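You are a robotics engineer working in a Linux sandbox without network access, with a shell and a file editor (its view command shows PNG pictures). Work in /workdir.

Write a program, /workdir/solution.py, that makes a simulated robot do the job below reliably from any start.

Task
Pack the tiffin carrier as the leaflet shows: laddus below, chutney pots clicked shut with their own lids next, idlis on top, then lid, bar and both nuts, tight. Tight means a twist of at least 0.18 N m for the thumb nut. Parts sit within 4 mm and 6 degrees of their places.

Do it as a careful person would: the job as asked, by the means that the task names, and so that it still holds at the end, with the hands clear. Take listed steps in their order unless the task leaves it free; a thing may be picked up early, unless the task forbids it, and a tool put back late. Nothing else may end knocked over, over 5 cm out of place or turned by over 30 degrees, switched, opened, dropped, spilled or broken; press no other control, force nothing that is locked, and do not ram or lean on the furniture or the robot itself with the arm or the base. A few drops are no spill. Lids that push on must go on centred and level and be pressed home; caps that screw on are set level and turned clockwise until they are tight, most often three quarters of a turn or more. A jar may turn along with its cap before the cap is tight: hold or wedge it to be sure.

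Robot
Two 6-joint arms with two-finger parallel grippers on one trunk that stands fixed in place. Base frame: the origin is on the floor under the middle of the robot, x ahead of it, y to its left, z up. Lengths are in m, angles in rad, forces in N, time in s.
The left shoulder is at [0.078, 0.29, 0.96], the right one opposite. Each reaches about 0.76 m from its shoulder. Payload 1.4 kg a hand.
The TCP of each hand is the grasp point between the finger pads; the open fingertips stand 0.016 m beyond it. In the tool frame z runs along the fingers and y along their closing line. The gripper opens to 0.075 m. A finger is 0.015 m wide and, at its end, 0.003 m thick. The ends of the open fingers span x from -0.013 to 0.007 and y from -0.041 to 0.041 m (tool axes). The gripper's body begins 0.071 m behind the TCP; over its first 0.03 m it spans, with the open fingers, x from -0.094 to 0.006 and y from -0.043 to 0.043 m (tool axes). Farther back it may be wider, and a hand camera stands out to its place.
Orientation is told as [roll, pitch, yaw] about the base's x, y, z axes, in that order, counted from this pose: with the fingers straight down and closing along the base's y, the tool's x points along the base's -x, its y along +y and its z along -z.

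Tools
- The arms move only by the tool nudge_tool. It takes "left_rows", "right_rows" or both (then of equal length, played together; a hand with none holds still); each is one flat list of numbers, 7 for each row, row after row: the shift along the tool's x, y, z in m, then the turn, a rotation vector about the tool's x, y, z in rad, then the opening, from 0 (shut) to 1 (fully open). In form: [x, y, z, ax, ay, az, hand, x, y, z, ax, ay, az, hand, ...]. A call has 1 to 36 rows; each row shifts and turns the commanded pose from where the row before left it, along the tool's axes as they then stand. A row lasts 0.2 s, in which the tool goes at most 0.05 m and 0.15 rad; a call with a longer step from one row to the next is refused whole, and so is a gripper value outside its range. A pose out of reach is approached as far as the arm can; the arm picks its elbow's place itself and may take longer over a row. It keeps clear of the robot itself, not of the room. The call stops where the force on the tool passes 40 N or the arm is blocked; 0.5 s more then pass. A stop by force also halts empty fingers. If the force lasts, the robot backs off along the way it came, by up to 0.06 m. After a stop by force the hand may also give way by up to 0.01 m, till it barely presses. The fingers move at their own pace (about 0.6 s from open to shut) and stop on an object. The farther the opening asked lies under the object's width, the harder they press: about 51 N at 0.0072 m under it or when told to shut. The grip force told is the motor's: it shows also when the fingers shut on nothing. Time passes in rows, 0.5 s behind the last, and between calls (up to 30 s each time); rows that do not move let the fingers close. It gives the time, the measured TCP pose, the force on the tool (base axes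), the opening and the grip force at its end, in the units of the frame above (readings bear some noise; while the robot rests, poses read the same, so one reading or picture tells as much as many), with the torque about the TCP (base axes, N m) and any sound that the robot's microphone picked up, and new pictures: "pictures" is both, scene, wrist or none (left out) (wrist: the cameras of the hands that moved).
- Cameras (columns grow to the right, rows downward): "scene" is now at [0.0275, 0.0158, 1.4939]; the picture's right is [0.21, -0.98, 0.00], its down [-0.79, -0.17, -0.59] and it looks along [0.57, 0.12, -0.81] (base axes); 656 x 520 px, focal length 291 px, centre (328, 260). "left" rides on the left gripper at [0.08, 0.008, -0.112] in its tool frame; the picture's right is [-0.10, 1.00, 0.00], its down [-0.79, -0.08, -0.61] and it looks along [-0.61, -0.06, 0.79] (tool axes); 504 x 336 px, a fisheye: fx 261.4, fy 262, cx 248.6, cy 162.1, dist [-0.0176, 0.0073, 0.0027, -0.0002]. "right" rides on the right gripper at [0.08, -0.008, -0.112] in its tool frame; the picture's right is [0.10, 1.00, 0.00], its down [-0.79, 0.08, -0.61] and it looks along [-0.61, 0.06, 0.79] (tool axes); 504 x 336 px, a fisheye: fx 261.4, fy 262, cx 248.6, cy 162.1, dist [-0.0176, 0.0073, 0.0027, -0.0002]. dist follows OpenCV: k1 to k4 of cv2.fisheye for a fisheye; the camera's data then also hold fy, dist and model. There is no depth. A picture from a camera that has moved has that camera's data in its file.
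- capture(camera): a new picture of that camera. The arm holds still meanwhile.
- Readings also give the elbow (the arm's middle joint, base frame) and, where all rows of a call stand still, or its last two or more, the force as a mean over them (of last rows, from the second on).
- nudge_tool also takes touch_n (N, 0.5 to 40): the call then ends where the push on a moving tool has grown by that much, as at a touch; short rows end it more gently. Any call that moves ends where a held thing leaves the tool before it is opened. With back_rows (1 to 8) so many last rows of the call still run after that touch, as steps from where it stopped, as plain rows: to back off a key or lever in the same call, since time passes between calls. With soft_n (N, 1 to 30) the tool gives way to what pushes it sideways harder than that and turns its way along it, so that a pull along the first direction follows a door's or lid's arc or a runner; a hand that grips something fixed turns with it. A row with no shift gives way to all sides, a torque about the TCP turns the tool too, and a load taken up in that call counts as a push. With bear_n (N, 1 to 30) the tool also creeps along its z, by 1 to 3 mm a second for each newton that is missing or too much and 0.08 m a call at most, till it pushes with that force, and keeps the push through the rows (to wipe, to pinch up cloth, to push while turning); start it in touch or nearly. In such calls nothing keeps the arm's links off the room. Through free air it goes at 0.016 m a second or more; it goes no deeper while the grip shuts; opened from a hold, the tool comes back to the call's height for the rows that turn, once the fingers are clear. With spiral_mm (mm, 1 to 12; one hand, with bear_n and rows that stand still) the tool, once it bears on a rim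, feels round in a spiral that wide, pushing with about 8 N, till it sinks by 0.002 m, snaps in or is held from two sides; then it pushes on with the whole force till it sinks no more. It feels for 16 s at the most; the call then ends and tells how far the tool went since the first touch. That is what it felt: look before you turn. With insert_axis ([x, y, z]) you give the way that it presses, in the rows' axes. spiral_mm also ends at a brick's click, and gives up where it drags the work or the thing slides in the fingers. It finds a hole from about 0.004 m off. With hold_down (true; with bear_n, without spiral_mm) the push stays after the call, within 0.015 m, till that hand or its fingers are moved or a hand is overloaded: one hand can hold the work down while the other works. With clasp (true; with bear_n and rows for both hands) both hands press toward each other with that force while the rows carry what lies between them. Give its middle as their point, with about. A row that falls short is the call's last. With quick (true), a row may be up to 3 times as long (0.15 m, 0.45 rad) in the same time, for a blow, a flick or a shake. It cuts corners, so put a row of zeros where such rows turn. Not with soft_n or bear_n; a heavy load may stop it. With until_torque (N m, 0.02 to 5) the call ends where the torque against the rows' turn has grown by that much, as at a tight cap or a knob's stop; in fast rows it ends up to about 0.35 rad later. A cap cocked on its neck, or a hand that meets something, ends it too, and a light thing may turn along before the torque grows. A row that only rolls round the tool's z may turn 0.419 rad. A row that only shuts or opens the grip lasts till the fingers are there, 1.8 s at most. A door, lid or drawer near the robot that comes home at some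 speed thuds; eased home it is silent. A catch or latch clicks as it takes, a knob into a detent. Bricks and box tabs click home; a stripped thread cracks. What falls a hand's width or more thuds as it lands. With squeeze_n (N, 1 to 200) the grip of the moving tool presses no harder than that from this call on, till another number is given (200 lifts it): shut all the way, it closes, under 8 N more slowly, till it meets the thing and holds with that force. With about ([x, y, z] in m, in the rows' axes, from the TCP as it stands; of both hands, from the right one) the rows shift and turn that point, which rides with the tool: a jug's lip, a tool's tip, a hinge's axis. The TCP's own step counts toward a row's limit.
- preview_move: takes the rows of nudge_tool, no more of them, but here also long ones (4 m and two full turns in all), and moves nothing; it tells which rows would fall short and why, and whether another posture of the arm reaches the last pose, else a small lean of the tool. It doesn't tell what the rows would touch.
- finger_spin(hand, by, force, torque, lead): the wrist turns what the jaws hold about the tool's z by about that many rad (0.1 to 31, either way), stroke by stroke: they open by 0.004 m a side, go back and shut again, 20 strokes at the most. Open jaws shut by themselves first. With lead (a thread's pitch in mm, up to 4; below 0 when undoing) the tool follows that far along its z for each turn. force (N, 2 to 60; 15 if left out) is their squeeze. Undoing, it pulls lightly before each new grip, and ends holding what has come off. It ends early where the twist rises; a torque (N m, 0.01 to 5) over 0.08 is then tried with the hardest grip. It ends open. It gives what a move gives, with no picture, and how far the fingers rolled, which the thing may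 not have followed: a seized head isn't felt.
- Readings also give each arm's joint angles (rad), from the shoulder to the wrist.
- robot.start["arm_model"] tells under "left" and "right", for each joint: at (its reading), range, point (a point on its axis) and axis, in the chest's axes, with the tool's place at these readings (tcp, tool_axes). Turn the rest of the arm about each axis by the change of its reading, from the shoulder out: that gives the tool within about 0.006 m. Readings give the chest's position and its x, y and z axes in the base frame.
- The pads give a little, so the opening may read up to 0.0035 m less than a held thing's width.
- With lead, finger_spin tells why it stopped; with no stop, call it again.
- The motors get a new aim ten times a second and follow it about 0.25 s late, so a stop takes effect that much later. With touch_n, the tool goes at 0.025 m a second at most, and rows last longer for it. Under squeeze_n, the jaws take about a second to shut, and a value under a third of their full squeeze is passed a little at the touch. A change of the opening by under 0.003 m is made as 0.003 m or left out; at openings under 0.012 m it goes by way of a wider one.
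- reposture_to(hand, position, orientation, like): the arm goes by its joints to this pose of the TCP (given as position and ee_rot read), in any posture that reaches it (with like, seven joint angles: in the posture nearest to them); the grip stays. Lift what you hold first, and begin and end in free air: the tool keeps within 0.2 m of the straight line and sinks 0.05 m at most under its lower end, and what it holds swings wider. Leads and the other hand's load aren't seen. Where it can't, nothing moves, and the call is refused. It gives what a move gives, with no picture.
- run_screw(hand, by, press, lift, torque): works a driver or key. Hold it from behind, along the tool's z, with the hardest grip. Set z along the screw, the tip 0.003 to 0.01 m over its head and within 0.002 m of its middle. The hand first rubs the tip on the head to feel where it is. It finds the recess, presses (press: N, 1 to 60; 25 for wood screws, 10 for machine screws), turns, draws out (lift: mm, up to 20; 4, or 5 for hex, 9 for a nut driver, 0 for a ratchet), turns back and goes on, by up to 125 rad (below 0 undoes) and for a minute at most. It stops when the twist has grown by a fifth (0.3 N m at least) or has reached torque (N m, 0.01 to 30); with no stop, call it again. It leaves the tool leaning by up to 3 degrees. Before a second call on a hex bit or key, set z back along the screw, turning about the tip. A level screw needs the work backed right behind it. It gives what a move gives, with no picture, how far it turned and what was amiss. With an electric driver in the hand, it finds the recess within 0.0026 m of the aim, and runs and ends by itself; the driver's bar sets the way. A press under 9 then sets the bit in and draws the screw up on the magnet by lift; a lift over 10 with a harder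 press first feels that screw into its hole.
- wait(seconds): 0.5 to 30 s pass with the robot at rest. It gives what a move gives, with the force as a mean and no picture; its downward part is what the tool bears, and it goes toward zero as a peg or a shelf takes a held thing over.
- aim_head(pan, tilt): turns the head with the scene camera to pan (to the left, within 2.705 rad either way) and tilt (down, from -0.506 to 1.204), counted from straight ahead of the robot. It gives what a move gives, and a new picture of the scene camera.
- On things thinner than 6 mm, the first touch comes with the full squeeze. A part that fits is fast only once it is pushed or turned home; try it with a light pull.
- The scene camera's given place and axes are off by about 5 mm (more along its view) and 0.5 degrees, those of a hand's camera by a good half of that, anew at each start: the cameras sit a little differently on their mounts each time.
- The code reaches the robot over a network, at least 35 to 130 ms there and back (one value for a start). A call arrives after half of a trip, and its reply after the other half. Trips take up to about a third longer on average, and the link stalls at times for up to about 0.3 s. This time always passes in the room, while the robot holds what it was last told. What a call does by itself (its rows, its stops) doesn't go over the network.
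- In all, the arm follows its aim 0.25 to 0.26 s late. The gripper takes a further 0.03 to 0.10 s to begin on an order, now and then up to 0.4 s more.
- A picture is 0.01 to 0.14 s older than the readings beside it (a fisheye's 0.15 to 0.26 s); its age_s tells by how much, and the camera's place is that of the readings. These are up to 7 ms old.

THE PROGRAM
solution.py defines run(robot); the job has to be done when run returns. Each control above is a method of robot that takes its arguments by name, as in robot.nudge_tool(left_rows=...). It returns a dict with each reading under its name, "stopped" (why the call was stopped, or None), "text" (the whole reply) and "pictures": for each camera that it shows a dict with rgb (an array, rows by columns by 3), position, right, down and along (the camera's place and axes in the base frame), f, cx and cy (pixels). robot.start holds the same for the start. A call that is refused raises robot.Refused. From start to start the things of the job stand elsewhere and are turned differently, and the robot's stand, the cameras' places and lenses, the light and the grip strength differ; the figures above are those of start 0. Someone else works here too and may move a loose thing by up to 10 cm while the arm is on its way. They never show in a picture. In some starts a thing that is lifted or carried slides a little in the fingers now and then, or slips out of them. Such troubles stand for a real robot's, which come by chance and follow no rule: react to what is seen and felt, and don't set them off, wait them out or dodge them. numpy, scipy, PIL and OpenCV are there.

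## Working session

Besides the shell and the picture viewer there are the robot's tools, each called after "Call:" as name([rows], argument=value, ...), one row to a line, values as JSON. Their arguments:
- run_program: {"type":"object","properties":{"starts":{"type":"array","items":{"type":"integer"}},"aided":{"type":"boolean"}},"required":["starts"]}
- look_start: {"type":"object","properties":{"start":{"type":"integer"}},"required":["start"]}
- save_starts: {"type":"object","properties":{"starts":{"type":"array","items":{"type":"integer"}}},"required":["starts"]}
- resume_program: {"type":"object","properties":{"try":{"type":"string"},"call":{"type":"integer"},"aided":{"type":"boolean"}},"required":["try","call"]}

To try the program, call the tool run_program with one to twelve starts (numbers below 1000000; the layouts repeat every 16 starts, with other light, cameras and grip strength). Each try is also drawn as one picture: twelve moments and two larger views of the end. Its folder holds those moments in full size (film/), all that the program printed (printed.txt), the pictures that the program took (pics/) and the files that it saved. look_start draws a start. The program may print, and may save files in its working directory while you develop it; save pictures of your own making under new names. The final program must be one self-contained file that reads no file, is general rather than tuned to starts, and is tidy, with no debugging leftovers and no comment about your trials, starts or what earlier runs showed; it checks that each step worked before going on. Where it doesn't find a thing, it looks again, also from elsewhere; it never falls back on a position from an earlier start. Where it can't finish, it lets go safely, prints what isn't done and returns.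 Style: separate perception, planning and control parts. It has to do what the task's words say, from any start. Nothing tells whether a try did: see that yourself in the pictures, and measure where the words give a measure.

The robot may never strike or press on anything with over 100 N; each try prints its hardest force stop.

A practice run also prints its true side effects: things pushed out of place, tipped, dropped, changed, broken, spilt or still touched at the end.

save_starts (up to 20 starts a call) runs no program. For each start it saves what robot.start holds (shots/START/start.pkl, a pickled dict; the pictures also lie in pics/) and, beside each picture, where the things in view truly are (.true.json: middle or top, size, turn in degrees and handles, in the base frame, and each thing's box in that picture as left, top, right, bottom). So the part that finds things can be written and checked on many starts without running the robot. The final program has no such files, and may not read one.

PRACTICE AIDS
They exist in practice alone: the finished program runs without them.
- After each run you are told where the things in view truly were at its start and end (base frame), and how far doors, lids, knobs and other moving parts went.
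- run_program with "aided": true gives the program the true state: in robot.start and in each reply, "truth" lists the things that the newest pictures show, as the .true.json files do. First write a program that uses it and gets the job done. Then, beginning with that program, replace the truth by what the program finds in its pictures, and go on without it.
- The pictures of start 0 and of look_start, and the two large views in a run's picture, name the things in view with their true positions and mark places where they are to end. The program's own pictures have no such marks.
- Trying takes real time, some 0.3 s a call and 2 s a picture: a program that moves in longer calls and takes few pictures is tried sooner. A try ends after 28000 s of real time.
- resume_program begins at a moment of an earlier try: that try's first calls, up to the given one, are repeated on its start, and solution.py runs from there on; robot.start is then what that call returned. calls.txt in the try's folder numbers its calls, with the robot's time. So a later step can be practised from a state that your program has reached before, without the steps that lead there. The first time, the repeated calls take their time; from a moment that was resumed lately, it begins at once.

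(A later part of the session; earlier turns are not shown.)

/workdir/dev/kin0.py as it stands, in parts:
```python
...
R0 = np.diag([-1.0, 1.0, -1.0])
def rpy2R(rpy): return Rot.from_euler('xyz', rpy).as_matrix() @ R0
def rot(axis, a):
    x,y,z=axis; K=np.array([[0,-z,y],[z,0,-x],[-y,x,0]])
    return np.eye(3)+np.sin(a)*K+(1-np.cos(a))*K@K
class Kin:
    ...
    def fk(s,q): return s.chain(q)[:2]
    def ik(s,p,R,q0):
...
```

```bash
cd /workdir && python3 -c "
import sys; sys.path.insert(0,'dev')
from kin0 import *
L=pickle.load(open('runs/003_start1/log.pkl','rb'))
st=L[0][2]
k=Kin(st,'left')
print(k.rng)
for yaw,tl in ((0,0.2),(0,0.4),(0,0.6),(0,0.8),(0,1.0),(1.57,0.2),(1.57,0.4),(1.57,0.6)):
  print('spin',yaw,'tilt out',tl,end=': ')
  R=Rot.from_rotvec([0,-tl,0]).as_matrix()@rpy2R([0,0,yaw])
  for z in (0.76,0.8,0.85,0.9,0.93,0.95,0.98,1.05):
    ok=[]
    for r in np.arange(0.1,0.8,0.01):
        q1,e=k.ik(np.array([0.06+r,0.3,z]),R,[0,0.5,1.5,1.1,1.57,yaw])
        if e<1e-4 and q1[2]>0.4: ok.append(r)
    print(z,'%.2f-%.2f'%(min(ok),max(ok)) if ok else None,end='; ')
  print()
"; python3 -c "
import cv2, numpy as np
a=[cv2.resize(cv2.rotate(cv2.imread(f'/workdir/runs/003_start1/pics/{n}_right.png'),cv2.ROTATE_180),None,fx=1.5,fy=1.5,interpolation=cv2.INTER_CUBIC) for n in ('019','021','022','023')]
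cv2.imwrite('/workdir/dev/v.png',np.vstack([np.hstack(a[:2]),np.hstack(a[2:])]))
"
```

```text
[[-2.58309  3.01942]
 [-1.53589  2.05949]
 [ 0.03491  3.05433]
 [-1.53589  1.53589]
 [ 0.03491  3.10669]
 [-2.05949  2.05949]]
spin 0 tilt out 0.2: 0.76 0.10-0.53; 0.8 0.10-0.53; 0.85 0.10-0.52; 0.9 0.10-0.50; 0.93 0.10-0.49; 0.95 0.10-0.48; 0.98 0.10-0.46; 1.05 0.14-0.37; 
spin 0 tilt out 0.4: 0.76 0.15-0.58; 0.8 0.11-0.58; 0.85 0.10-0.57; 0.9 0.10-0.55; 0.93 0.10-0.54; 0.95 0.10-0.53; 0.98 0.10-0.51; 1.05 0.10-0.46; 
spin 0 tilt out 0.6: 0.76 0.21-0.63; 0.8 0.18-0.62; 0.85 0.10-0.62; 0.9 0.10-0.60; 0.93 0.10-0.59; 0.95 0.10-0.58; 0.98 0.10-0.57; 1.05 0.10-0.52; 
spin 0 tilt out 0.8: 0.76 0.25-0.67; 0.8 0.24-0.67; 0.85 0.14-0.66; 0.9 0.12-0.65; 0.93 0.10-0.64; 0.95 0.10-0.64; 0.98 0.10-0.62; 1.05 0.10-0.58; 
spin 0 tilt out 1.0: 0.76 0.29-0.71; 0.8 0.29-0.71; 0.85 0.27-0.70; 0.9 0.17-0.70; 0.93 0.16-0.69; 0.95 0.14-0.68; 0.98 0.12-0.67; 1.05 0.10-0.64; 
spin 1.57 tilt out 0.2: 0.76 0.14-0.57; 0.8 0.10-0.57; 0.85 0.10-0.56; 0.9 0.10-0.54; 0.93 0.10-0.53; 0.95 0.10-0.52; 0.98 0.10-0.51; 1.05 0.17-0.43; 
spin 1.57 tilt out 0.4: 0.76 0.19-0.62; 0.8 0.16-0.62; 0.85 0.10-0.61; 0.9 0.10-0.60; 0.93 0.10-0.58; 0.95 0.10-0.58; 0.98 0.10-0.56; 1.05 0.13-0.52; 
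spin 1.57 tilt out 0.6: 0.76 0.24-0.66; 0.8 0.23-0.66; 0.85 0.10-0.66; 0.9 0.10-0.64; 0.93 0.10-0.63; 0.95 0.10-0.63; 0.98 0.11-0.61; 1.05 0.13-0.57; 
```

View /workdir/dev/v.png

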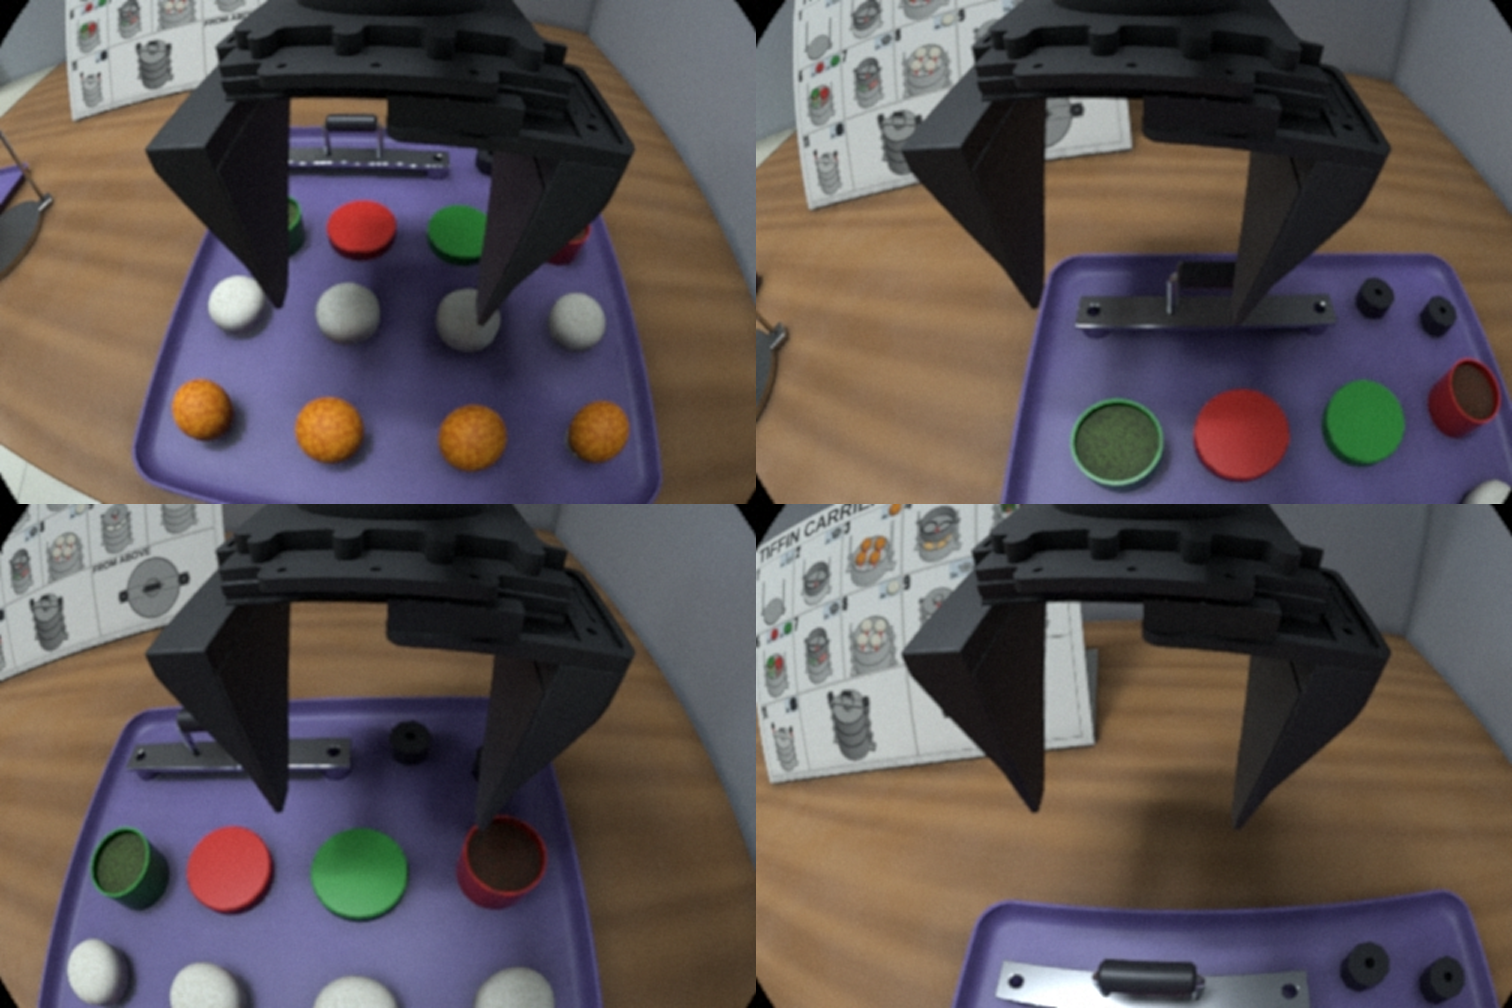

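```bash
cd /workdir && cat > dev/base1.py <<'EOF'
import numpy as np, pickle, time, os, sys
sys.path.insert(0, '/workdir/dev')
from kin0 import *
np.set_printoptions(precision=4, suppress=True, linewidth=200)
def R2rpy(R): return Rot.from_matrix(R @ R0.T).as_euler('xyz')
def Rz(a): return rot([0, 0, 1], a)
def Ry(a): return rot([0, 1, 0], a)
def Rx(a): return rot([1, 0, 0], a)
def ori(yaw, tilt=0.0, spin=0.0): return Rz(yaw) @ Ry(-tilt) @ Rz(spin) @ R0
LOG = []
IDX = [0, 1, 3, 4, 5, 6]
class Ctl:
    def __init__(s, robot):
        s.r = robot; s.last = robot.start
        st = robot.start
        if 'arm_model' not in st: st = pickle.load(open('/workdir/shots/1/start.pkl', 'rb'))
        s.k = {h: Kin(st, h) for h in ('left', 'right')}
        s.cmd = {h: s.pose(h) for h in ('left', 'right')}
        s.qc = {h: s.q(h) for h in ('left', 'right')}
        s.grip = {'left': 1.0, 'right': 1.0}
        LOG.append(('start', None, robot.start, None))
    def q(s, h): return np.array(s.last[h + '_joint angles'])[IDX]
    def pose(s, h):
        return np.array(s.last[h + '_position'], float), rpy2R(s.last[h + '_ee_rot'])
    def call(s, name, **kw):
        rep = getattr(s.r, name)(**kw)
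        if 'left_position' in rep: s.last = rep
        LOG.append((name, kw, rep, {h: s.qc[h].copy() for h in s.qc}))
        std = ('clock','left_pos','left_ee','left_ft','left_tor','left_gr','left_joint a','left_elb','right_pos','right_ee','right_ft','right_tor','right_gr','right_joint a','right_elb','chest','head pan','stops so', 'left joints allow', 'right joints allow', 'taken')
        ex = [l for l in rep['text'].split('\n') if not l.startswith(std)]
        if ex: print('   >>', ex)
        return rep
    def sync(s, h, p=None, R=None):
        if p is None: p, R = s.pose(h)
        s.cmd[h] = (np.array(p), R); s.qc[h] = s.k[h].ik(p, R, s.q(h))[0]
        r = s.call('reposture_to', hand=h, position=[float(v) for v in p], orientation=[float(v) for v in R2rpy(R)], like=list(s.last[h + '_joint angles']))
        s.show(h)
    def show(s, h):
        p, R = s.cmd[h]; pm, Rm = s.pose(h); rep = s.last
        print(len(LOG) - 1, h[0], np.round(p, 3), 'mm', np.round((pm - p) * 1000, 1), 'deg', np.round(np.degrees(Rot.from_matrix(Rm @ R.T).as_rotvec()), 1), 'F', rep[h + '_ft_force'], 'w', rep[h+'_grip_width'], 'dq', np.round((s.q(h) - s.qc[h]) * 1000).astype(int), 't', rep['clock'])
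    def send(s, h, poses, g, **kw):
        rows = []; p0, Ra = s.cmd[h]
        for p, R in poses:
            rows += list(Ra.T @ (p - p0)) + list(Rot.from_matrix(Ra.T @ R).as_rotvec()) + [g]
            p0, Ra = p, R
        s.cmd[h] = (p0, Ra); s.qc[h] = s.k[h].ik(p0, Ra, s.qc[h])[0]
        rep = s.call('nudge_tool', **{h + '_rows': [float(v) for v in rows]}, **kw)
        if 'commanded pose is now' in rep['text'] or 'out of reach' in rep['text']:
            s.cmd[h] = s.pose(h); s.qc[h] = s.q(h)
        s.show(h)
        return rep
    def goq(s, h, q1, n=None, still=0, **kw):
        q0 = s.qc[h]; k = s.k[h]
        if n is None:
            for n in range(1, 37):
                P = [k.fk(q0 + (q1 - q0) * i / n) for i in range(n + 1)]
                if all(np.linalg.norm(a[0] - b[0]) < 0.035 and Rot.from_matrix(a[1].T @ b[1]).magnitude() < 0.13 for a, b in zip(P, P[1:])): break
        P = [k.fk(q0 + (q1 - q0) * i / n) for i in range(1, n + 1)]
        return s.send(h, P + [P[-1]] * still, s.grip[h], **kw)
    def go(s, h, p, R, g=None, step=0.035, n=None, still=0, **kw):
        p = np.array(p, float)
        if g is not None: s.grip[h] = g
        p0, Ra = s.cmd[h]
        rv = Rot.from_matrix(Ra.T @ R).as_rotvec()
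        if n is None: n = max(1, int(np.ceil(max(np.linalg.norm(p - p0) / step, np.linalg.norm(rv) / 0.13))))
        P = [(p0 + (p - p0) * i / n, Ra @ Rot.from_rotvec(rv * i / n).as_matrix()) for i in range(1, n + 1)]
        q = s.qc[h]
        for pp, RR in P:
            q, e = s.k[h].ik(pp, RR, q)
            if e > 1e-4:
                print('UNREACHABLE', h, p, pp, q, e); return None
        return s.send(h, P + [P[-1]] * still, s.grip[h], **kw)
def dump():
    pickle.dump(LOG, open('log.pkl', 'wb'))
EOF
cat > dev/ex2.py <<'EOF'
import sys; sys.path.insert(0, '/workdir/dev')
from base1 import *
def run(robot):
    try: run2(robot)
    finally: dump()
def run2(robot):
    c = Ctl(robot)
    c.sync('left'); c.sync('right')
    W = dict(pictures='wrist')
    c.go('right', [0.2, -0.3, 0.98], ori(0))
    c.go('left', [0.2, 0.45, 0.98], ori(0.8))
    c.call('aim_head', pan=0.15, tilt=1.0)
    # close-ups on the left tray
    c.go('left', [0.36, 0.38, 0.90], ori(0.2), **W)
    c.go('left', [0.385, 0.385, 0.83], ori(0.2), **W)
    c.go('left', [0.37, 0.35, 0.83], ori(-0.75), **W)
    c.go('left', [0.37, 0.41, 0.83], ori(0.8), **W)
    c.go('left', [0.36, 0.55, 0.81], ori(0.8), **W)
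    c.go('left', [0.36, 0.50, 0.80], ori(-0.4), **W)
    c.go('left', [0.42, 0.52, 0.84], ori(0.4), **W)
    c.go('left', [0.51, 0.56, 0.83], ori(0.5, 0.3), **W)
    c.go('left', [0.50, 0.52, 0.83], ori(0.5, 0.3, -1.1), **W)
    c.go('left', [0.48, 0.56, 0.83], ori(0.5, 0.2, 0.9), **W)
    c.go('left', [0.52, 0.40, 0.83], ori(0.2, 0.2), **W)
    # side views, low
    c.go('left', [0.30, 0.38, 0.86], ori(0.0, 0.3))
    c.go('left', [0.34, 0.40, 0.84], ori(0.6, 0.7), **W)
    c.go('left', [0.30, 0.30, 0.98], ori(0.0, 0.2))
    # frame
    c.go('left', [0.384, 0.10, 0.97], ori(-1.5, 0.0), **W)
    c.go('left', [0.384, 0.19, 0.96], ori(-1.5, 0.2), **W)
    c.go('left', [0.384, 0.20, 0.86], ori(-1.5, 0.3), **W)
    c.go('left', [0.384, 0.10, 0.82], ori(-1.65, 0.1), **W)
    c.go('left', [0.384, 0.22, 0.86], ori(-1.5, 0.3))
    c.go('left', [0.33, 0.30, 0.97], ori(-0.5, 0.2))
    c.go('left', [0.25, 0.3, 0.95], ori(0.0, 0.0))
    # friction steps
    q0 = c.qc['left'].copy()
    for j in range(6):
        for d in (0.1, 0.1+0.01, 0.1, 0.09, 0.08, 0.07, 0.05, 0.0):
            q = q0.copy(); q[j] += d
            c.goq('left', q)
    # poses over the food for the camera error
    for p, R in [([0.36,-0.17,0.92],ori(0.3)), ([0.36,-0.17,0.86],ori(0.3)), ([0.36,-0.17,0.92],ori(-0.8)), ([0.36,-0.12,0.92],ori(1.2)), ([0.33,-0.12,0.92],ori(1.9)),
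                 ([0.36,-0.17,0.92],ori(0.3)), ([0.36,-0.17,0.92],ori(0.3,0.4)), ([0.33,-0.17,0.88],ori(0.3,0.6)), ([0.36,-0.17,0.88],ori(0.3,-0.3)), ([0.36,-0.17,0.92],ori(0.3,0.3,1.2)), ([0.36,-0.17,0.92],ori(0.3,0.3,-1.2)), ([0.36,-0.17,0.92],ori(0.3))]:
        c.go('right', p, R, still=2, **W)
    c.go('right', [0.5, -0.13, 0.83], ori(0.3, 0.3), **W)
    c.go('right', [0.47, -0.13, 0.82], ori(0.1, 0.7), **W)
    c.go('right', [0.51, -0.25, 0.80], ori(0.1, 0.3), **W)
    c.go('right', [0.49, -0.25, 0.81], ori(0.1, 0.7), **W)
    c.go('right', [0.3, -0.25, 0.95], ori(0.1, 0.0))
EOF
cp dev/ex2.py solution.py
```

```text
(no output)
```

Call:
run_program(starts=[1], aided=true)

```text
start 1: the program ran to its end; ended at 128 s after 91 calls; force stops 0; side effects: none; picture: runs/004_start1/film.png
truly, at the start (base frame, m): tiffin frame middle [0.384, 0.082, 0.831], turned -9.0 degrees; divided tin middle [0.347, 0.379, 0.768], turned -43.0 degrees; pot tin middle [0.481, 0.54, 0.768], turned -33.0 degrees; divided tin middle [0.498, 0.397, 0.768], turned -41.0 degrees; tiffin lid middle [0.33, 0.522, 0.753], turned -35.0 degrees; laddu middle [0.273, -0.068, 0.763], turned -89.0 degrees; idli middle [0.346, -0.067, 0.755], turned -89.0 degrees; laddu middle [0.275, -0.14, 0.763], turned -89.0 degrees; idli middle [0.348, -0.139, 0.755], turned -89.0 degrees; laddu middle [0.276, -0.212, 0.763], turned -89.0 degrees; idli middle [0.349, -0.211, 0.755], turned -89.0 degrees; laddu middle [0.277, -0.284, 0.763], turned -89.0 degrees; idli middle [0.35, -0.283, 0.755], turned -89.0 degrees; chutney pot middle [0.419, -0.065, 0.757], turned -89.0 degrees; chutney pot middle [0.423, -0.281, 0.757], turned -89.0 degrees; carrying bar middle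 [0.493, -0.122, 0.772], turned -89.0 degrees
truly, at the end (base frame, m): tiffin frame middle [0.379, 0.08, 0.831], turned 10.0 degrees; divided tin middle [0.347, 0.379, 0.768], turned -43.0 degrees; pot tin middle [0.48, 0.538, 0.768], turned -35.0 degrees; divided tin middle [0.498, 0.397, 0.768], turned -41.0 degrees; tiffin lid middle [0.33, 0.522, 0.753], turned -35.0 degrees; laddu middle [0.273, -0.068, 0.763], turned -89.0 degrees; idli middle [0.346, -0.067, 0.755], turned -89.0 degrees; laddu middle [0.275, -0.14, 0.763], turned -89.0 degrees; idli middle [0.348, -0.139, 0.755], turned -89.0 degrees; laddu middle [0.276, -0.212, 0.763], turned -89.0 degrees; idli middle [0.349, -0.211, 0.755], turned -89.0 degrees; laddu middle [0.277, -0.284, 0.763], turned -89.0 degrees; idli middle [0.35, -0.283, 0.755], turned -89.0 degrees; chutney pot middle [0.419, -0.065, 0.757], turned -89.0 degrees; chutney pot middle [0.423, -0.281, 0.757], turned -89.0 degrees; carrying bar middle [0.493, -0.122, 0.772], turned -89.0 degrees
4] deg [ 1.2 -0.  -1.4] F [-7.8, -6.5, -2.8] w 0.075 dq [ -6 -17  14 -11 -16  18] t 97.4
   >> ['left_mean force: [0.47, -0.66, -1.37]', 'right_mean force: [6.85, 4.65, 1.5]']
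79 r [ 0.33 -0.12  0.92] mm [-1.  -0.4 -4.5] deg [-0.4  2.  -1.7] F [7.8, 4.5, 1.7] w 0.075 dq [ -9  31 -22  20 -18  19] t 99.6
   >> ['left_mean force: [0.76, -0.59, -1.72]', 'right_mean force: [-8.84, -2.96, -2.44]']
80 r [ 0.36 -0.17  0.92] mm [-3.3  4.   2. ] deg [ 0.9 -0.4  1.4] F [-9.7, -2.5, -2.4] w 0.075 dq [ 11 -18  16 -11 -12 -14] t 103.2
   >> ['left_mean force: [0.85, -0.63, -1.77]', 'right_mean force: [7.01, 1.53, 2.0]']
81 r [ 0.36 -0.17  0.92] mm [-0.9 -0.1 -3. ] deg [0.2 1.8 0.9] F [7.6, 1.7, 1.2] w 0.075 dq [-10  21 -17  22 -25 -18] t 105.0
   >> ['left_mean force: [0.67, -0.02, -1.56]', 'right_mean force: [6.1, 0.66, 0.45]']
82 r [ 0.33 -0.17  0.88] mm [-0.7 -0.3 -1.8] deg [-0.4  1.8  0.9] F [7.2, 0.8, 0.1] w 0.075 dq [ -9  21 -25  31 -22 -17] t 106.4
   >> ['left_mean force: [0.91, -1.03, -0.92]', 'right_mean force: [-9.82, -2.69, -1.02]']
83 r [ 0.36 -0.17  0.88] mm [0.7 0.3 3.1] deg [-0.7 -1.7 -0.1] F [-10.8, -3.2, -1.9] w 0.075 dq [  8 -23  16 -16  20  14] t 108.8
   >> ['left_mean force: [0.78, -0.85, -1.01]', 'right_mean force: [6.37, 2.71, 1.69]']
84 r [ 0.36 -0.17  0.92] mm [-0.3 -2.7 -2.5] deg [-0.7  1.5 -1.3] F [6.7, 2.9, 0.9] w 0.075 dq [ -5  24 -21  26   3  16] t 112.0
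   >> ['left_mean force: [0.85, -0.34, -1.18]', 'right_mean force: [6.02, 3.61, 1.33]']
85 r [ 0.36 -0.17  0.92] mm [-1.3 -1.6 -4.6] deg [-1.7  1.   1. ] F [6.3, 2.8, 1.3] w 0.075 dq [  9  23 -14  17  22 -17] t 116.7
   >> ['left_mean force: [0.96, -0.69, -1.15]', 'right_mean force: [-7.98, -4.13, -2.57]']
86 r [ 0.36 -0.17  0.92] mm [-1.9  0.9  0.7] deg [ 1.2 -0.4 -1.7] F [-8.3, -3.9, -2.7] w 0.075 dq [ -9 -20  23 -17 -19  21] t 119.7
87 r [ 0.5  -0.13  0.83] mm [-15.8   2.1   2. ] deg [ 0.5  2.3 -0.2] F [-10.8, -1.9, 0.3] w 0.075 dq [  9 -25  29  30 -19  19] t 121.3
88 r [ 0.47 -0.13  0.82] mm [-12.8  -5.1 -17.4] deg [-1.5  5.   1.9] F [7.8, 1.7, -2.7] w 0.075 dq [ -8  34 -15  65 -36 -27] t 122.7
89 r [ 0.51 -0.25  0.8 ] mm [ 8.3 -2.2  8. ] deg [-0.6 -3.6 -2. ] F [-9.9, -1.3, 1.2] w 0.075 dq [  1 -32  33 -60  28  29] t 124.1
90 r [ 0.49 -0.25  0.81] mm [-12.3  -5.  -15.9] deg [-0.5  4.7 -1.2] F [6.9, 0.3, -3.1] w 0.075 dq [ -6  33 -20  68   9  11] t 125.5
91 r [ 0.3  -0.25  0.95] mm [  6.9  -4.7 -11.1] deg [-1.  -0.6  0.7] F [0.6, -2.3, -4.0] w 0.075 dq [ -7  23  17 -47  19 -20] t 127.5
```

```bash
cd /workdir && grep -v '>>' runs/004_start1/printed.txt | awk '{ $1=$1; print }' | sed 's/ w 0.075//' | head -76 | cut -c1-150; cat > dev/mont.py <<'EOF'
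import cv2, numpy as np, sys, glob
def mont(files, scale=1.5, cols=2, out='/workdir/dev/v.png', rotate=True, gamma=0.75):
    a=[]
    for f in files:
        im=cv2.imread(f)
        if rotate and 'scene' not in f: im=cv2.rotate(im,cv2.ROTATE_180)
        im=(255*(im/255.)**gamma).astype(np.uint8)
        im=cv2.resize(im,(int(504*scale),int(336*scale)),interpolation=cv2.INTER_CUBIC)
        cv2.putText(im,f.split('/')[-1][:-4],(5,20),0,0.6,(0,255,255),2); a.append(im)
    while len(a)%cols: a.append(a[0]*0)
    cv2.imwrite(out,np.vstack([np.hstack(a[i:i+cols]) for i in range(0,len(a),cols)]))
if __name__=='__main__':
    run=sys.argv[1]; sc=float(sys.argv[2]); cols=int(sys.argv[3])
    fs=[]
    for n in sys.argv[4:]: fs+=sorted(glob.glob(f'/workdir/runs/{run}*/pics/{n}*.png'))
    mont(fs,sc,cols)
EOF
ls runs/004_start1/pics/*.png | xargs -n1 basename | tr '\n' ' '; python3 dev/mont.py 004 1.5 2 008 009 010 011
```

```text
1 l [0.305 0.138 0.964] mm [ 0.1 -0.2 0. ] deg [0. 0. 0.] F [-0.2, 0.1, -0.3] dq [-1 0 -1 0 -1 1] t 0.8
2 r [ 0.249 -0.104 1.016] mm [0. 0. 0.] deg [0. 0. 0.] F [0.1, -0.3, -0.6] dq [ 0 0 1 1 -1 0] t 1.6
3 r [ 0.2 -0.3 0.98] mm [-1.3 3.2 1.3] deg [ 0.3 1.1 -1.4] F [4.6, 2.8, 3.6] dq [ 5 12 -12 17 -7 29] t 3.5
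4 l [0.2 0.45 0.98] mm [-1.7 0.8 -4. ] deg [0.9 0.4 1.1] F [-4.3, -3.7, -3.6] dq [ -1 -11 23 -21 16 19] t 6.0
6 l [0.36 0.38 0.9 ] mm [-11.4 -2.9 1.1] deg [-0.1 1.4 1.3] F [-7.1, -1.5, -1.8] dq [ -2 -22 30 17 5 23] t 9.0
7 l [0.385 0.385 0.83 ] mm [-6.3 0.1 6.9] deg [0. 0.9 0.7] F [-2.4, 0.8, 1.9] dq [ -4 -19 3 32 5 10] t 10.2
8 l [0.37 0.35 0.83] mm [-6. 1. -5.5] deg [0. 2.4 2.2] F [8.1, 1.4, -1.7] dq [ -7 30 -13 25 2 32] t 12.3
9 l [0.37 0.41 0.83] mm [-0.8 1.4 3. ] deg [ 1. -1.1 -2.4] F [-6.9, -3.7, 0.1] dq [ 3 -27 21 -21 7 -39] t 15.3
10 l [0.36 0.55 0.81] mm [4.1 3.4 4.9] deg [ 2. -1.4 1.2] F [-8.3, -7.1, 0.7] dq [ 2 -27 21 -35 12 22] t 16.9
11 l [0.36 0.5 0.8 ] mm [-8.5 -2.6 -7.4] deg [-0.8 2.6 2.2] F [7.4, 4.3, -1.5] dq [ -4 31 -10 26 9 33] t 19.5
12 l [0.42 0.52 0.84] mm [2.7 2.8 6.2] deg [ 1.3 -1.3 -1.6] F [-11.0, -7.7, -0.1] dq [ 3 -27 20 -24 9 -24] t 21.7
13 l [0.51 0.56 0.83] mm [-11.4 -1.3 7.3] deg [ 0.1 2. -0.8] F [-13.7, -6.8, -0.8] dq [ -3 -28 21 35 14 -22] t 22.9
14 l [0.5 0.52 0.83] mm [ -5.2 -3.7 -13.2] deg [-2.2 1.6 2. ] F [11.3, 4.7, -2.1] dq [ -5 33 -14 22 -15 37] t 25.3
15 l [0.48 0.56 0.83] mm [ 6.8 6.4 11. ] deg [ 2.7 -1.4 -2.1] F [3.6, 1.5, 2.1] dq [ 5 -14 -17 -14 18 -35] t 29.1
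16 l [0.52 0.4 0.83] mm [ -5.6 -2.9 -14.6] deg [-1.4 2.1 1.9] F [4.0, 0.8, -3.1] dq [ -4 34 -1 8 -13 31] t 31.7
17 l [0.3 0.38 0.86] mm [-1.1 -0.5 -1.2] deg [0.1 1.5 0.9] F [6.8, 0.3, 0.1] dq [ 8 18 -14 17 17 20] t 33.9
18 l [0.34 0.4 0.84] mm [-3.7 -2.7 -1.4] deg [-0.9 2.1 -2. ] F [2.7, 2.4, 1.3] dq [ -8 0 -15 47 -31 -31] t 35.7
19 l [0.3 0.3 0.98] mm [ 9.4 4. -1.9] deg [ 0.7 -3.7 2. ] F [-5.9, 0.4, -3.8] dq [ -7 -23 29 -70 19 25] t 37.5
20 l [0.384 0.1 0.97 ] mm [3.1 0.4 2.4] deg [-1.1 -1.7 2.1] F [-9.1, 6.6, -4.5] dq [ -7 -22 22 -35 2 31] t 40.5
21 l [0.384 0.19 0.96 ] mm [-3.1 6.8 -2.2] deg [2.6 1.9 2.2] F [6.9, -2.0, 2.8] dq [ 0 25 -21 37 33 36] t 41.6
22 l [0.384 0.2 0.86 ] mm [-6.2 2.8 8.6] deg [1.6 1. 0.7] F [0.3, -1.2, 2.8] dq [ 8 -18 -14 51 25 19] t 42.8
23 l [0.384 0.1 0.82 ] mm [-14.4 -23.1 23.5] deg [-7.3 2.6 -2.3] F [-7.0, 3.5, 4.3] dq [ 14 -67 -2 37 -131 -17] t 44.2
24 l [0.384 0.22 0.86 ] mm [ 7.7 2.7 -4.2] deg [ 1.7 -0.6 1.5] F [8.1, -1.2, -0.4] dq [ 1 24 -13 -21 32 27] t 45.6
25 l [0.33 0.3 0.97] mm [ 2.9 -3.1 -11. ] deg [-1. 0.1 -2.5] F [-1.2, -1.1, -3.7] dq [ 2 16 27 -37 -22 -38] t 47.8
26 l [0.25 0.3 0.95] mm [10.1 -3.5 -1.5] deg [-1.1 -1.1 -2.3] F [6.3, -1.4, 1.8] dq [ 9 22 -17 -23 -19 -30] t 49.4
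27 l [0.249 0.281 0.95 ] mm [ 8.3 -1.2 -0.9] deg [-1. -1. -0.5] F [4.6, 0.5, 1.5] dq [ -7 15 -12 -21 -16 -15] t 50.1
28 l [0.249 0.279 0.95 ] mm [ 7.9 -0.6 -1.1] deg [-1. -0.9 -0.4] F [4.8, 0.9, 1.3] dq [ -9 15 -12 -21 -16 -15] t 50.9
29 l [0.249 0.281 0.95 ] mm [ 7.4 -2.3 -1.6] deg [-1. -0.9 -0.7] F [6.6, 0.7, 1.6] dq [ -1 13 -10 -21 -16 -11] t 51.7
30 l [0.249 0.283 0.95 ] mm [ 7.4 -3.6 -1.6] deg [-0.9 -0.9 -1. ] F [6.4, -2.1, 2.1] dq [ 4 13 -10 -21 -16 -11] t 52.5
31 l [0.249 0.285 0.95 ] mm [ 7.3 -3.8 -1.6] deg [-0.9 -0.8 -1. ] F [5.7, -1.3, 1.0] dq [ 6 13 -8 -21 -14 -11] t 53.2
32 l [0.25 0.287 0.95 ] mm [ 7.1 -3.9 -1.4] deg [-0.9 -0.9 -1.1] F [3.7, -0.8, 1.6] dq [ 7 13 -8 -21 -14 -9] t 54.0
33 l [0.25 0.29 0.95] mm [ 7. -4. -1.5] deg [-0.7 -0.9 -1.2] F [5.9, -1.8, 1.1] dq [ 9 13 -8 -21 -12 -9] t 54.8
34 l [0.25 0.3 0.95] mm [ 6.8 -2.9 -1.7] deg [-0.7 -0.9 -0.9] F [5.3, -0.2, 0.3] dq [ 7 13 -8 -21 -12 -8] t 55.6
35 l [0.248 0.3 0.933] mm [ 7.2 -2.5 3.3] deg [-0.7 -2.5 -0.7] F [1.0, -0.1, 1.9] dq [ 5 -17 -10 -16 -12 -8] t 56.4
36 l [0.248 0.3 0.931] mm [ 7.1 -2.6 3.9] deg [-0.8 -2.6 -0.7] F [-1.2, -0.8, 1.9] dq [ 3 -20 -10 -16 -12 -9] t 57.1
37 l [0.248 0.3 0.933] mm [ 6.6 -2.5 1.3] deg [-0.7 -1.7 -0.7] F [0.5, 1.3, 1.1] dq [ 5 -7 -10 -16 -12 -8] t 57.9
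38 l [0.248 0.3 0.935] mm [ 6.2 -2.3 -0.2] deg [-0.7 -1.1 -0.7] F [1.8, -0.6, 0.6] dq [ 3 3 -8 -16 -12 -8] t 58.7
39 l [0.249 0.3 0.936] mm [ 6. -2.4 -1.9] deg [-0.8 -0.7 -0.7] F [2.7, -0.9, 0.0] dq [ 3 13 -8 -16 -12 -8] t 59.5
40 l [0.249 0.3 0.938] mm [ 5.7 -2.3 -3.6] deg [-0.8 -0.1 -0.7] F [5.3, -1.1, -0.9] dq [ 3 22 -8 -16 -12 -8] t 60.2
41 l [0.249 0.3 0.942] mm [ 5.8 -2.4 -3.3] deg [-0.7 -0.1 -0.8] F [3.8, -0.4, -0.9] dq [ 3 22 -8 -16 -12 -8] t 61.0
42 l [0.25 0.3 0.95] mm [ 6.4 -2.3 -2.7] deg [-0.7 -0.4 -0.7] F [2.9, -0.8, 0.4] dq [ 3 18 -7 -19 -12 -8] t 61.8
43 l [0.222 0.3 0.931] mm [ 7.1 -2.3 -1.2] deg [-0.7 -0.7 -0.6] F [4.5, -1.6, 0.8] dq [ 5 15 -12 -16 -12 -8] t 62.6
44 l [0.219 0.3 0.929] mm [ 8. -2.4 -0.6] deg [-0.7 -0.9 -0.6] F [5.5, 0.1, 1.0] dq [ 5 15 -15 -16 -12 -8] t 63.3
45 l [0.222 0.3 0.931] mm [ 5.1 -2.4 -2.4] deg [-0.8 -0.3 -0.6] F [3.6, -1.3, -0.3] dq [ 3 15 -5 -16 -12 -8] t 64.1
46 l [0.225 0.3 0.933] mm [ 2.2 -2.4 -4.1] deg [-0.7 0.2 -0.6] F [3.8, -2.0, -1.0] dq [ 3 15 5 -16 -12 -8] t 64.9
47 l [0.228 0.3 0.934] mm [-0.6 -2.4 -5.8] deg [-0.7 0.8 -0.6] F [2.7, -0.9, -3.5] dq [ 3 15 13 -14 -12 -8] t 65.7
48 l [0.23 0.3 0.936] mm [-3.4 -2.3 -7.4] deg [-0.7 1.3 -0.6] F [-0.3, -0.5, -5.1] dq [ 3 15 23 -14 -12 -8] t 66.5
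49 l [0.236 0.3 0.94 ] mm [-2.7 -2.1 -7.5] deg [-0.7 1.2 -0.6] F [-0.1, -2.1, -4.9] dq [ 3 15 22 -16 -12 -8] t 67.2
50 l [0.25 0.3 0.95] mm [-1.6 -2.3 -7.3] deg [-0.7 1. -0.7] F [0.1, 0.1, -3.5] dq [ 3 13 20 -16 -11 -8] t 68.0
51 l [0.226 0.3 0.956] mm [ 3. -2.2 -8.2] deg [-0.8 -0.1 -0.6] F [1.1, -1.2, -3.0] dq [ 3 13 20 -35 -12 -8] t 68.8
52 l [0.224 0.3 0.956] mm [ 1. -2.2 -7.4] deg [-0.8 0.4 -0.6] F [0.2, -1.6, -3.5] dq [ 3 13 20 -26 -12 -8] t 69.5
53 l [0.226 0.3 0.956] mm [-1.4 -2.2 -6.3] deg [-0.7 1.1 -0.6] F [-2.0, -1.3, -3.8] dq [ 3 13 18 -14 -12 -8] t 70.3
54 l [0.229 0.3 0.955] mm [-3.5 -2.1 -5.5] deg [-0.7 1.6 -0.6] F [-1.7, -0.8, -3.4] dq [ 3 13 18 -4 -12 -8] t 71.1
55 l [0.231 0.3 0.954] mm [-5.5 -2.2 -5.2] deg [-0.7 2. -0.6] F [-1.6, 0.1, -3.8] dq [ 3 13 16 4 -12 -8] t 71.9
56 l [0.233 0.3 0.954] mm [-7.2 -2. -4.6] deg [-0.7 2.4 -0.6] F [-0.2, -0.5, -3.1] dq [ 3 13 16 12 -12 -8] t 72.7
57 l [0.238 0.3 0.952] mm [-10.1 -1.8 -3.9] deg [-0.7 3.2 -0.5] F [0.6, -0.9, -2.7] dq [ 2 13 16 25 -12 -8] t 73.4
58 l [0.25 0.3 0.95] mm [-11.5 -1.9 -3.9] deg [-0.7 3.4 -0.6] F [1.8, -1.5, -3.0] dq [ 2 13 16 30 -11 -8] t 74.2
59 l [0.25 0.317 0.951] mm [-10. -5.2 -4.7] deg [-1.8 3.1 -0.5] F [0.6, -0.7, -2.2] dq [ 2 13 16 24 -32 -8] t 75.0
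60 l [0.25 0.318 0.951] mm [-9.5 -3.5 -4.7] deg [-1.2 3. -0.5] F [2.5, -0.7, -1.8] dq [ 2 13 16 23 -21 -8] t 75.8
61 l [0.25 0.317 0.951] mm [-9.4 -1.7 -4.4] deg [-0.6 2.9 -0.6] F [1.3, -1.7, -2.3] dq [ 2 13 14 21 -11 -8] t 76.5
62 l [0.25 0.315 0.951] mm [-9.1 -0.2 -4.3] deg [-0.2 2.7 -0.6] F [1.4, -1.2, -1.9] dq [ 2 13 14 21 -3 -8] t 77.3
63 l [0.25 0.313 0.951] mm [-9. 1.1 -4.1] deg [ 0.4 2.7 -0.6] F [-1.4, -0.6, -1.9] dq [ 2 13 14 21 5 -8] t 78.1
64 l [0.25 0.312 0.95 ] mm [-8.7 2.3 -4. ] deg [ 0.7 2.8 -0.6] F [-0.3, -1.2, -1.9] dq [ 2 13 14 21 12 -8] t 78.9
65 l [0.25 0.308 0.95 ] mm [-8.6 3.2 -3.8] deg [ 1. 2.8 -0.7] F [-0.5, 0.3, -2.4] dq [ 2 13 14 21 20 -8] t 79.6
66 l [0.25 0.3 0.95] mm [-8.6 3.4 -4.1] deg [ 1.1 2.7 -0.6] F [-1.3, -1.0, -2.9] dq [ 2 13 14 19 21 -8] t 80.4
67 l [0.25 0.296 0.95 ] mm [-8.7 3.4 -4.2] deg [ 0.8 2.7 -2. ] F [-0.9, 0.2, -2.8] dq [ 2 13 13 19 14 -31] t 81.2
68 l [0.25 0.295 0.95 ] mm [-8.6 2.7 -4. ] deg [ 0.7 2.5 -1.2] F [-0.1, 0.0, -2.8] dq [ 2 13 13 19 14 -16] t 82.0
69 l [0.25 0.296 0.95 ] mm [-8.4 1.8 -4. ] deg [ 0.6 2.6 -0.5] F [0.9, -1.4, -1.3] dq [ 2 13 13 19 10 -5] t 82.7
70 l [0.25 0.296 0.95 ] mm [-8.1 1.4 -3.9] deg [0.6 2.6 0.1] F [-1.0, -1.5, -2.8] dq [ 2 13 13 19 10 5] t 83.5
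71 l [0.25 0.296 0.95 ] mm [-7.9 1. -3.9] deg [0.6 2.6 0.7] F [0.5, -1.4, -2.8] dq [ 2 11 13 19 10 14] t 84.3
72 l [0.25 0.297 0.95 ] mm [-7.9 0.8 -3.8] deg [0.6 2.6 0.9] F [0.8, -1.0, -2.1] dq [ 2 11 13 19 10 18] t 85.1
73 l [0.25 0.298 0.95 ] mm [-7.9 0.3 -3.6] deg [0.7 2.5 1. ] F [0.3, 0.0, -2.5] dq [ 2 11 13 19 10 21] t 85.8
74 l [0.25 0.3 0.95] mm [-7.8 0.6 -3.6] deg [0.5 2.5 1.2] F [1.3, -0.1, -2.1] dq [ 2 11 13 19 10 24] t 86.6
75 r [ 0.36 -0.17 0.92] mm [-7.4 -1.5 1.2] deg [ 0.4 1. -0.5] F [-7.7, -3.2, -1.9] dq [ -3 -17 21 8 -12 5] t 89.0
76 r [ 0.36 -0.17 0.86] mm [0.5 2.5 8. ] deg [ 1. -0.4 -0.5] F [1.5, -0.3, 2.6] dq [ -2 -14 -13 17 -12 7] t 90.4
77 r [ 0.36 -0.17 0.92] mm [ -3.2 3.7 -10.8] deg [0.4 1.3 1.7] F [0.4, 0.7, -2.8] dq [ 9 26 12 -16 -12 -20] t 93.2
000_left.png 000_right.png 000_scene.png 006_scene.png 007_left.png 008_left.png 009_left.png 011_left.png 012_left.png 013_left.png 015_left.png 016_left.png 017_left.png 019_left.png 020_left.png 023_left.png 026_left.png 027_left.png 028_left.png 030_left.png 089_right.png 091_right.png 092_right.png 093_right.png 095_right.png 096_right.png 098_right.png 099_right.png 100_right.png 102_right.png 103_right.png 105_right.png 106_right.png 107_right.png 108_right.png 110_right.png 
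```

View /workdir/dev/v.png

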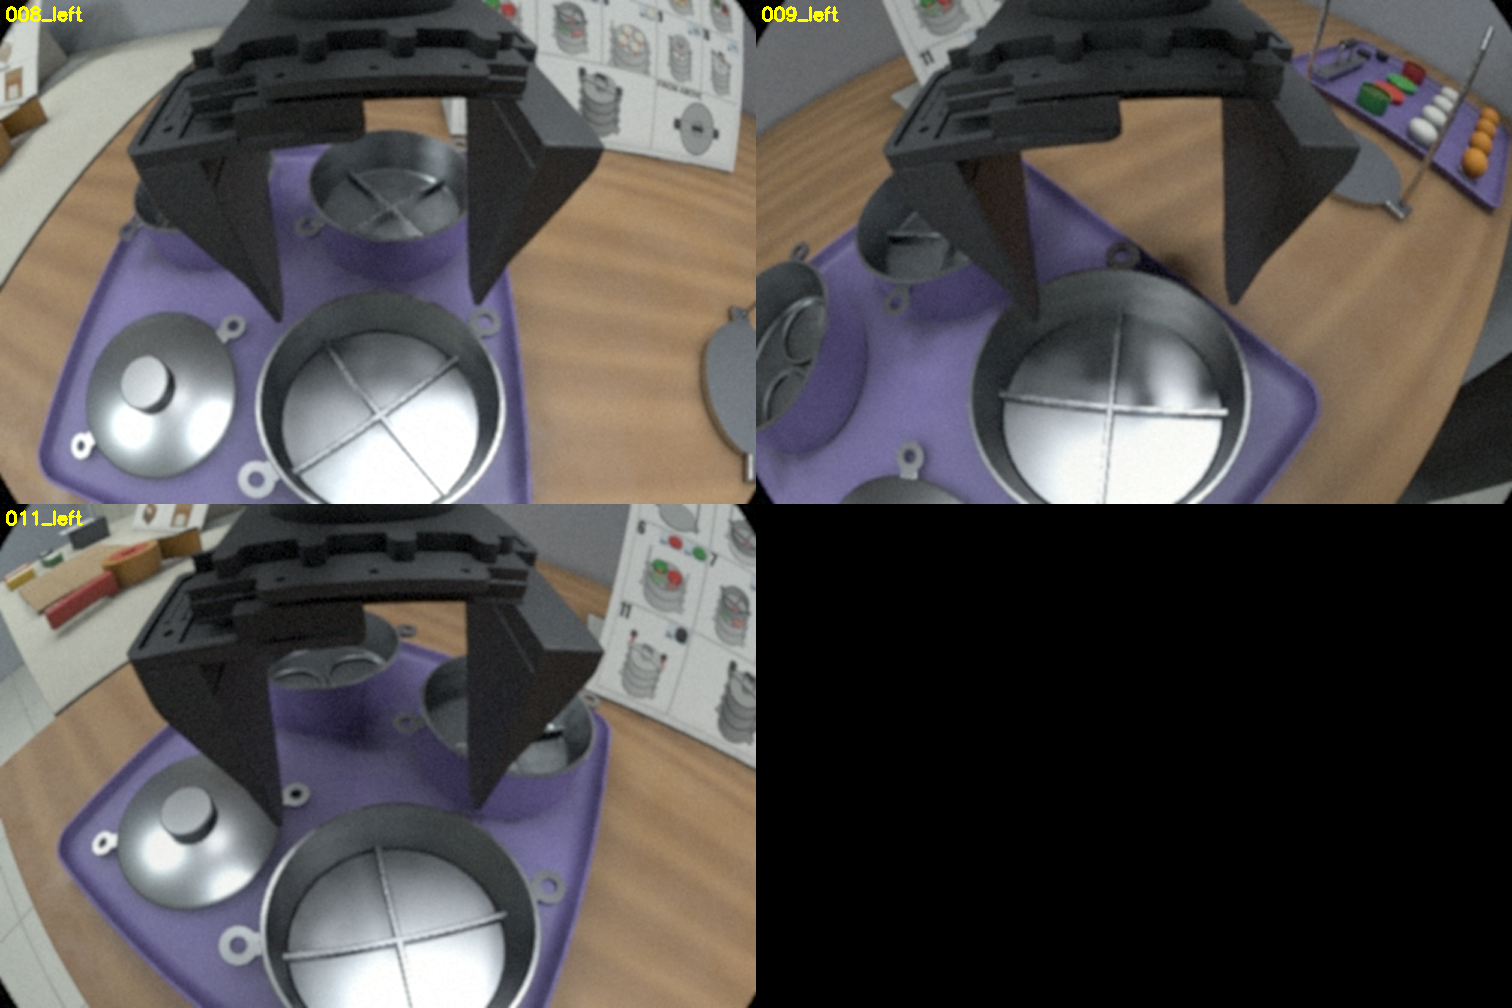

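```bash
cd /workdir && python3 dev/mont.py 004 1.5 2 012 013 016 017 019 023; cp dev/v.png dev/v1.png;  python3 dev/mont.py 004 1.5 2 026 027 028 030 106 107 108 110
```

```text
(no output)
```

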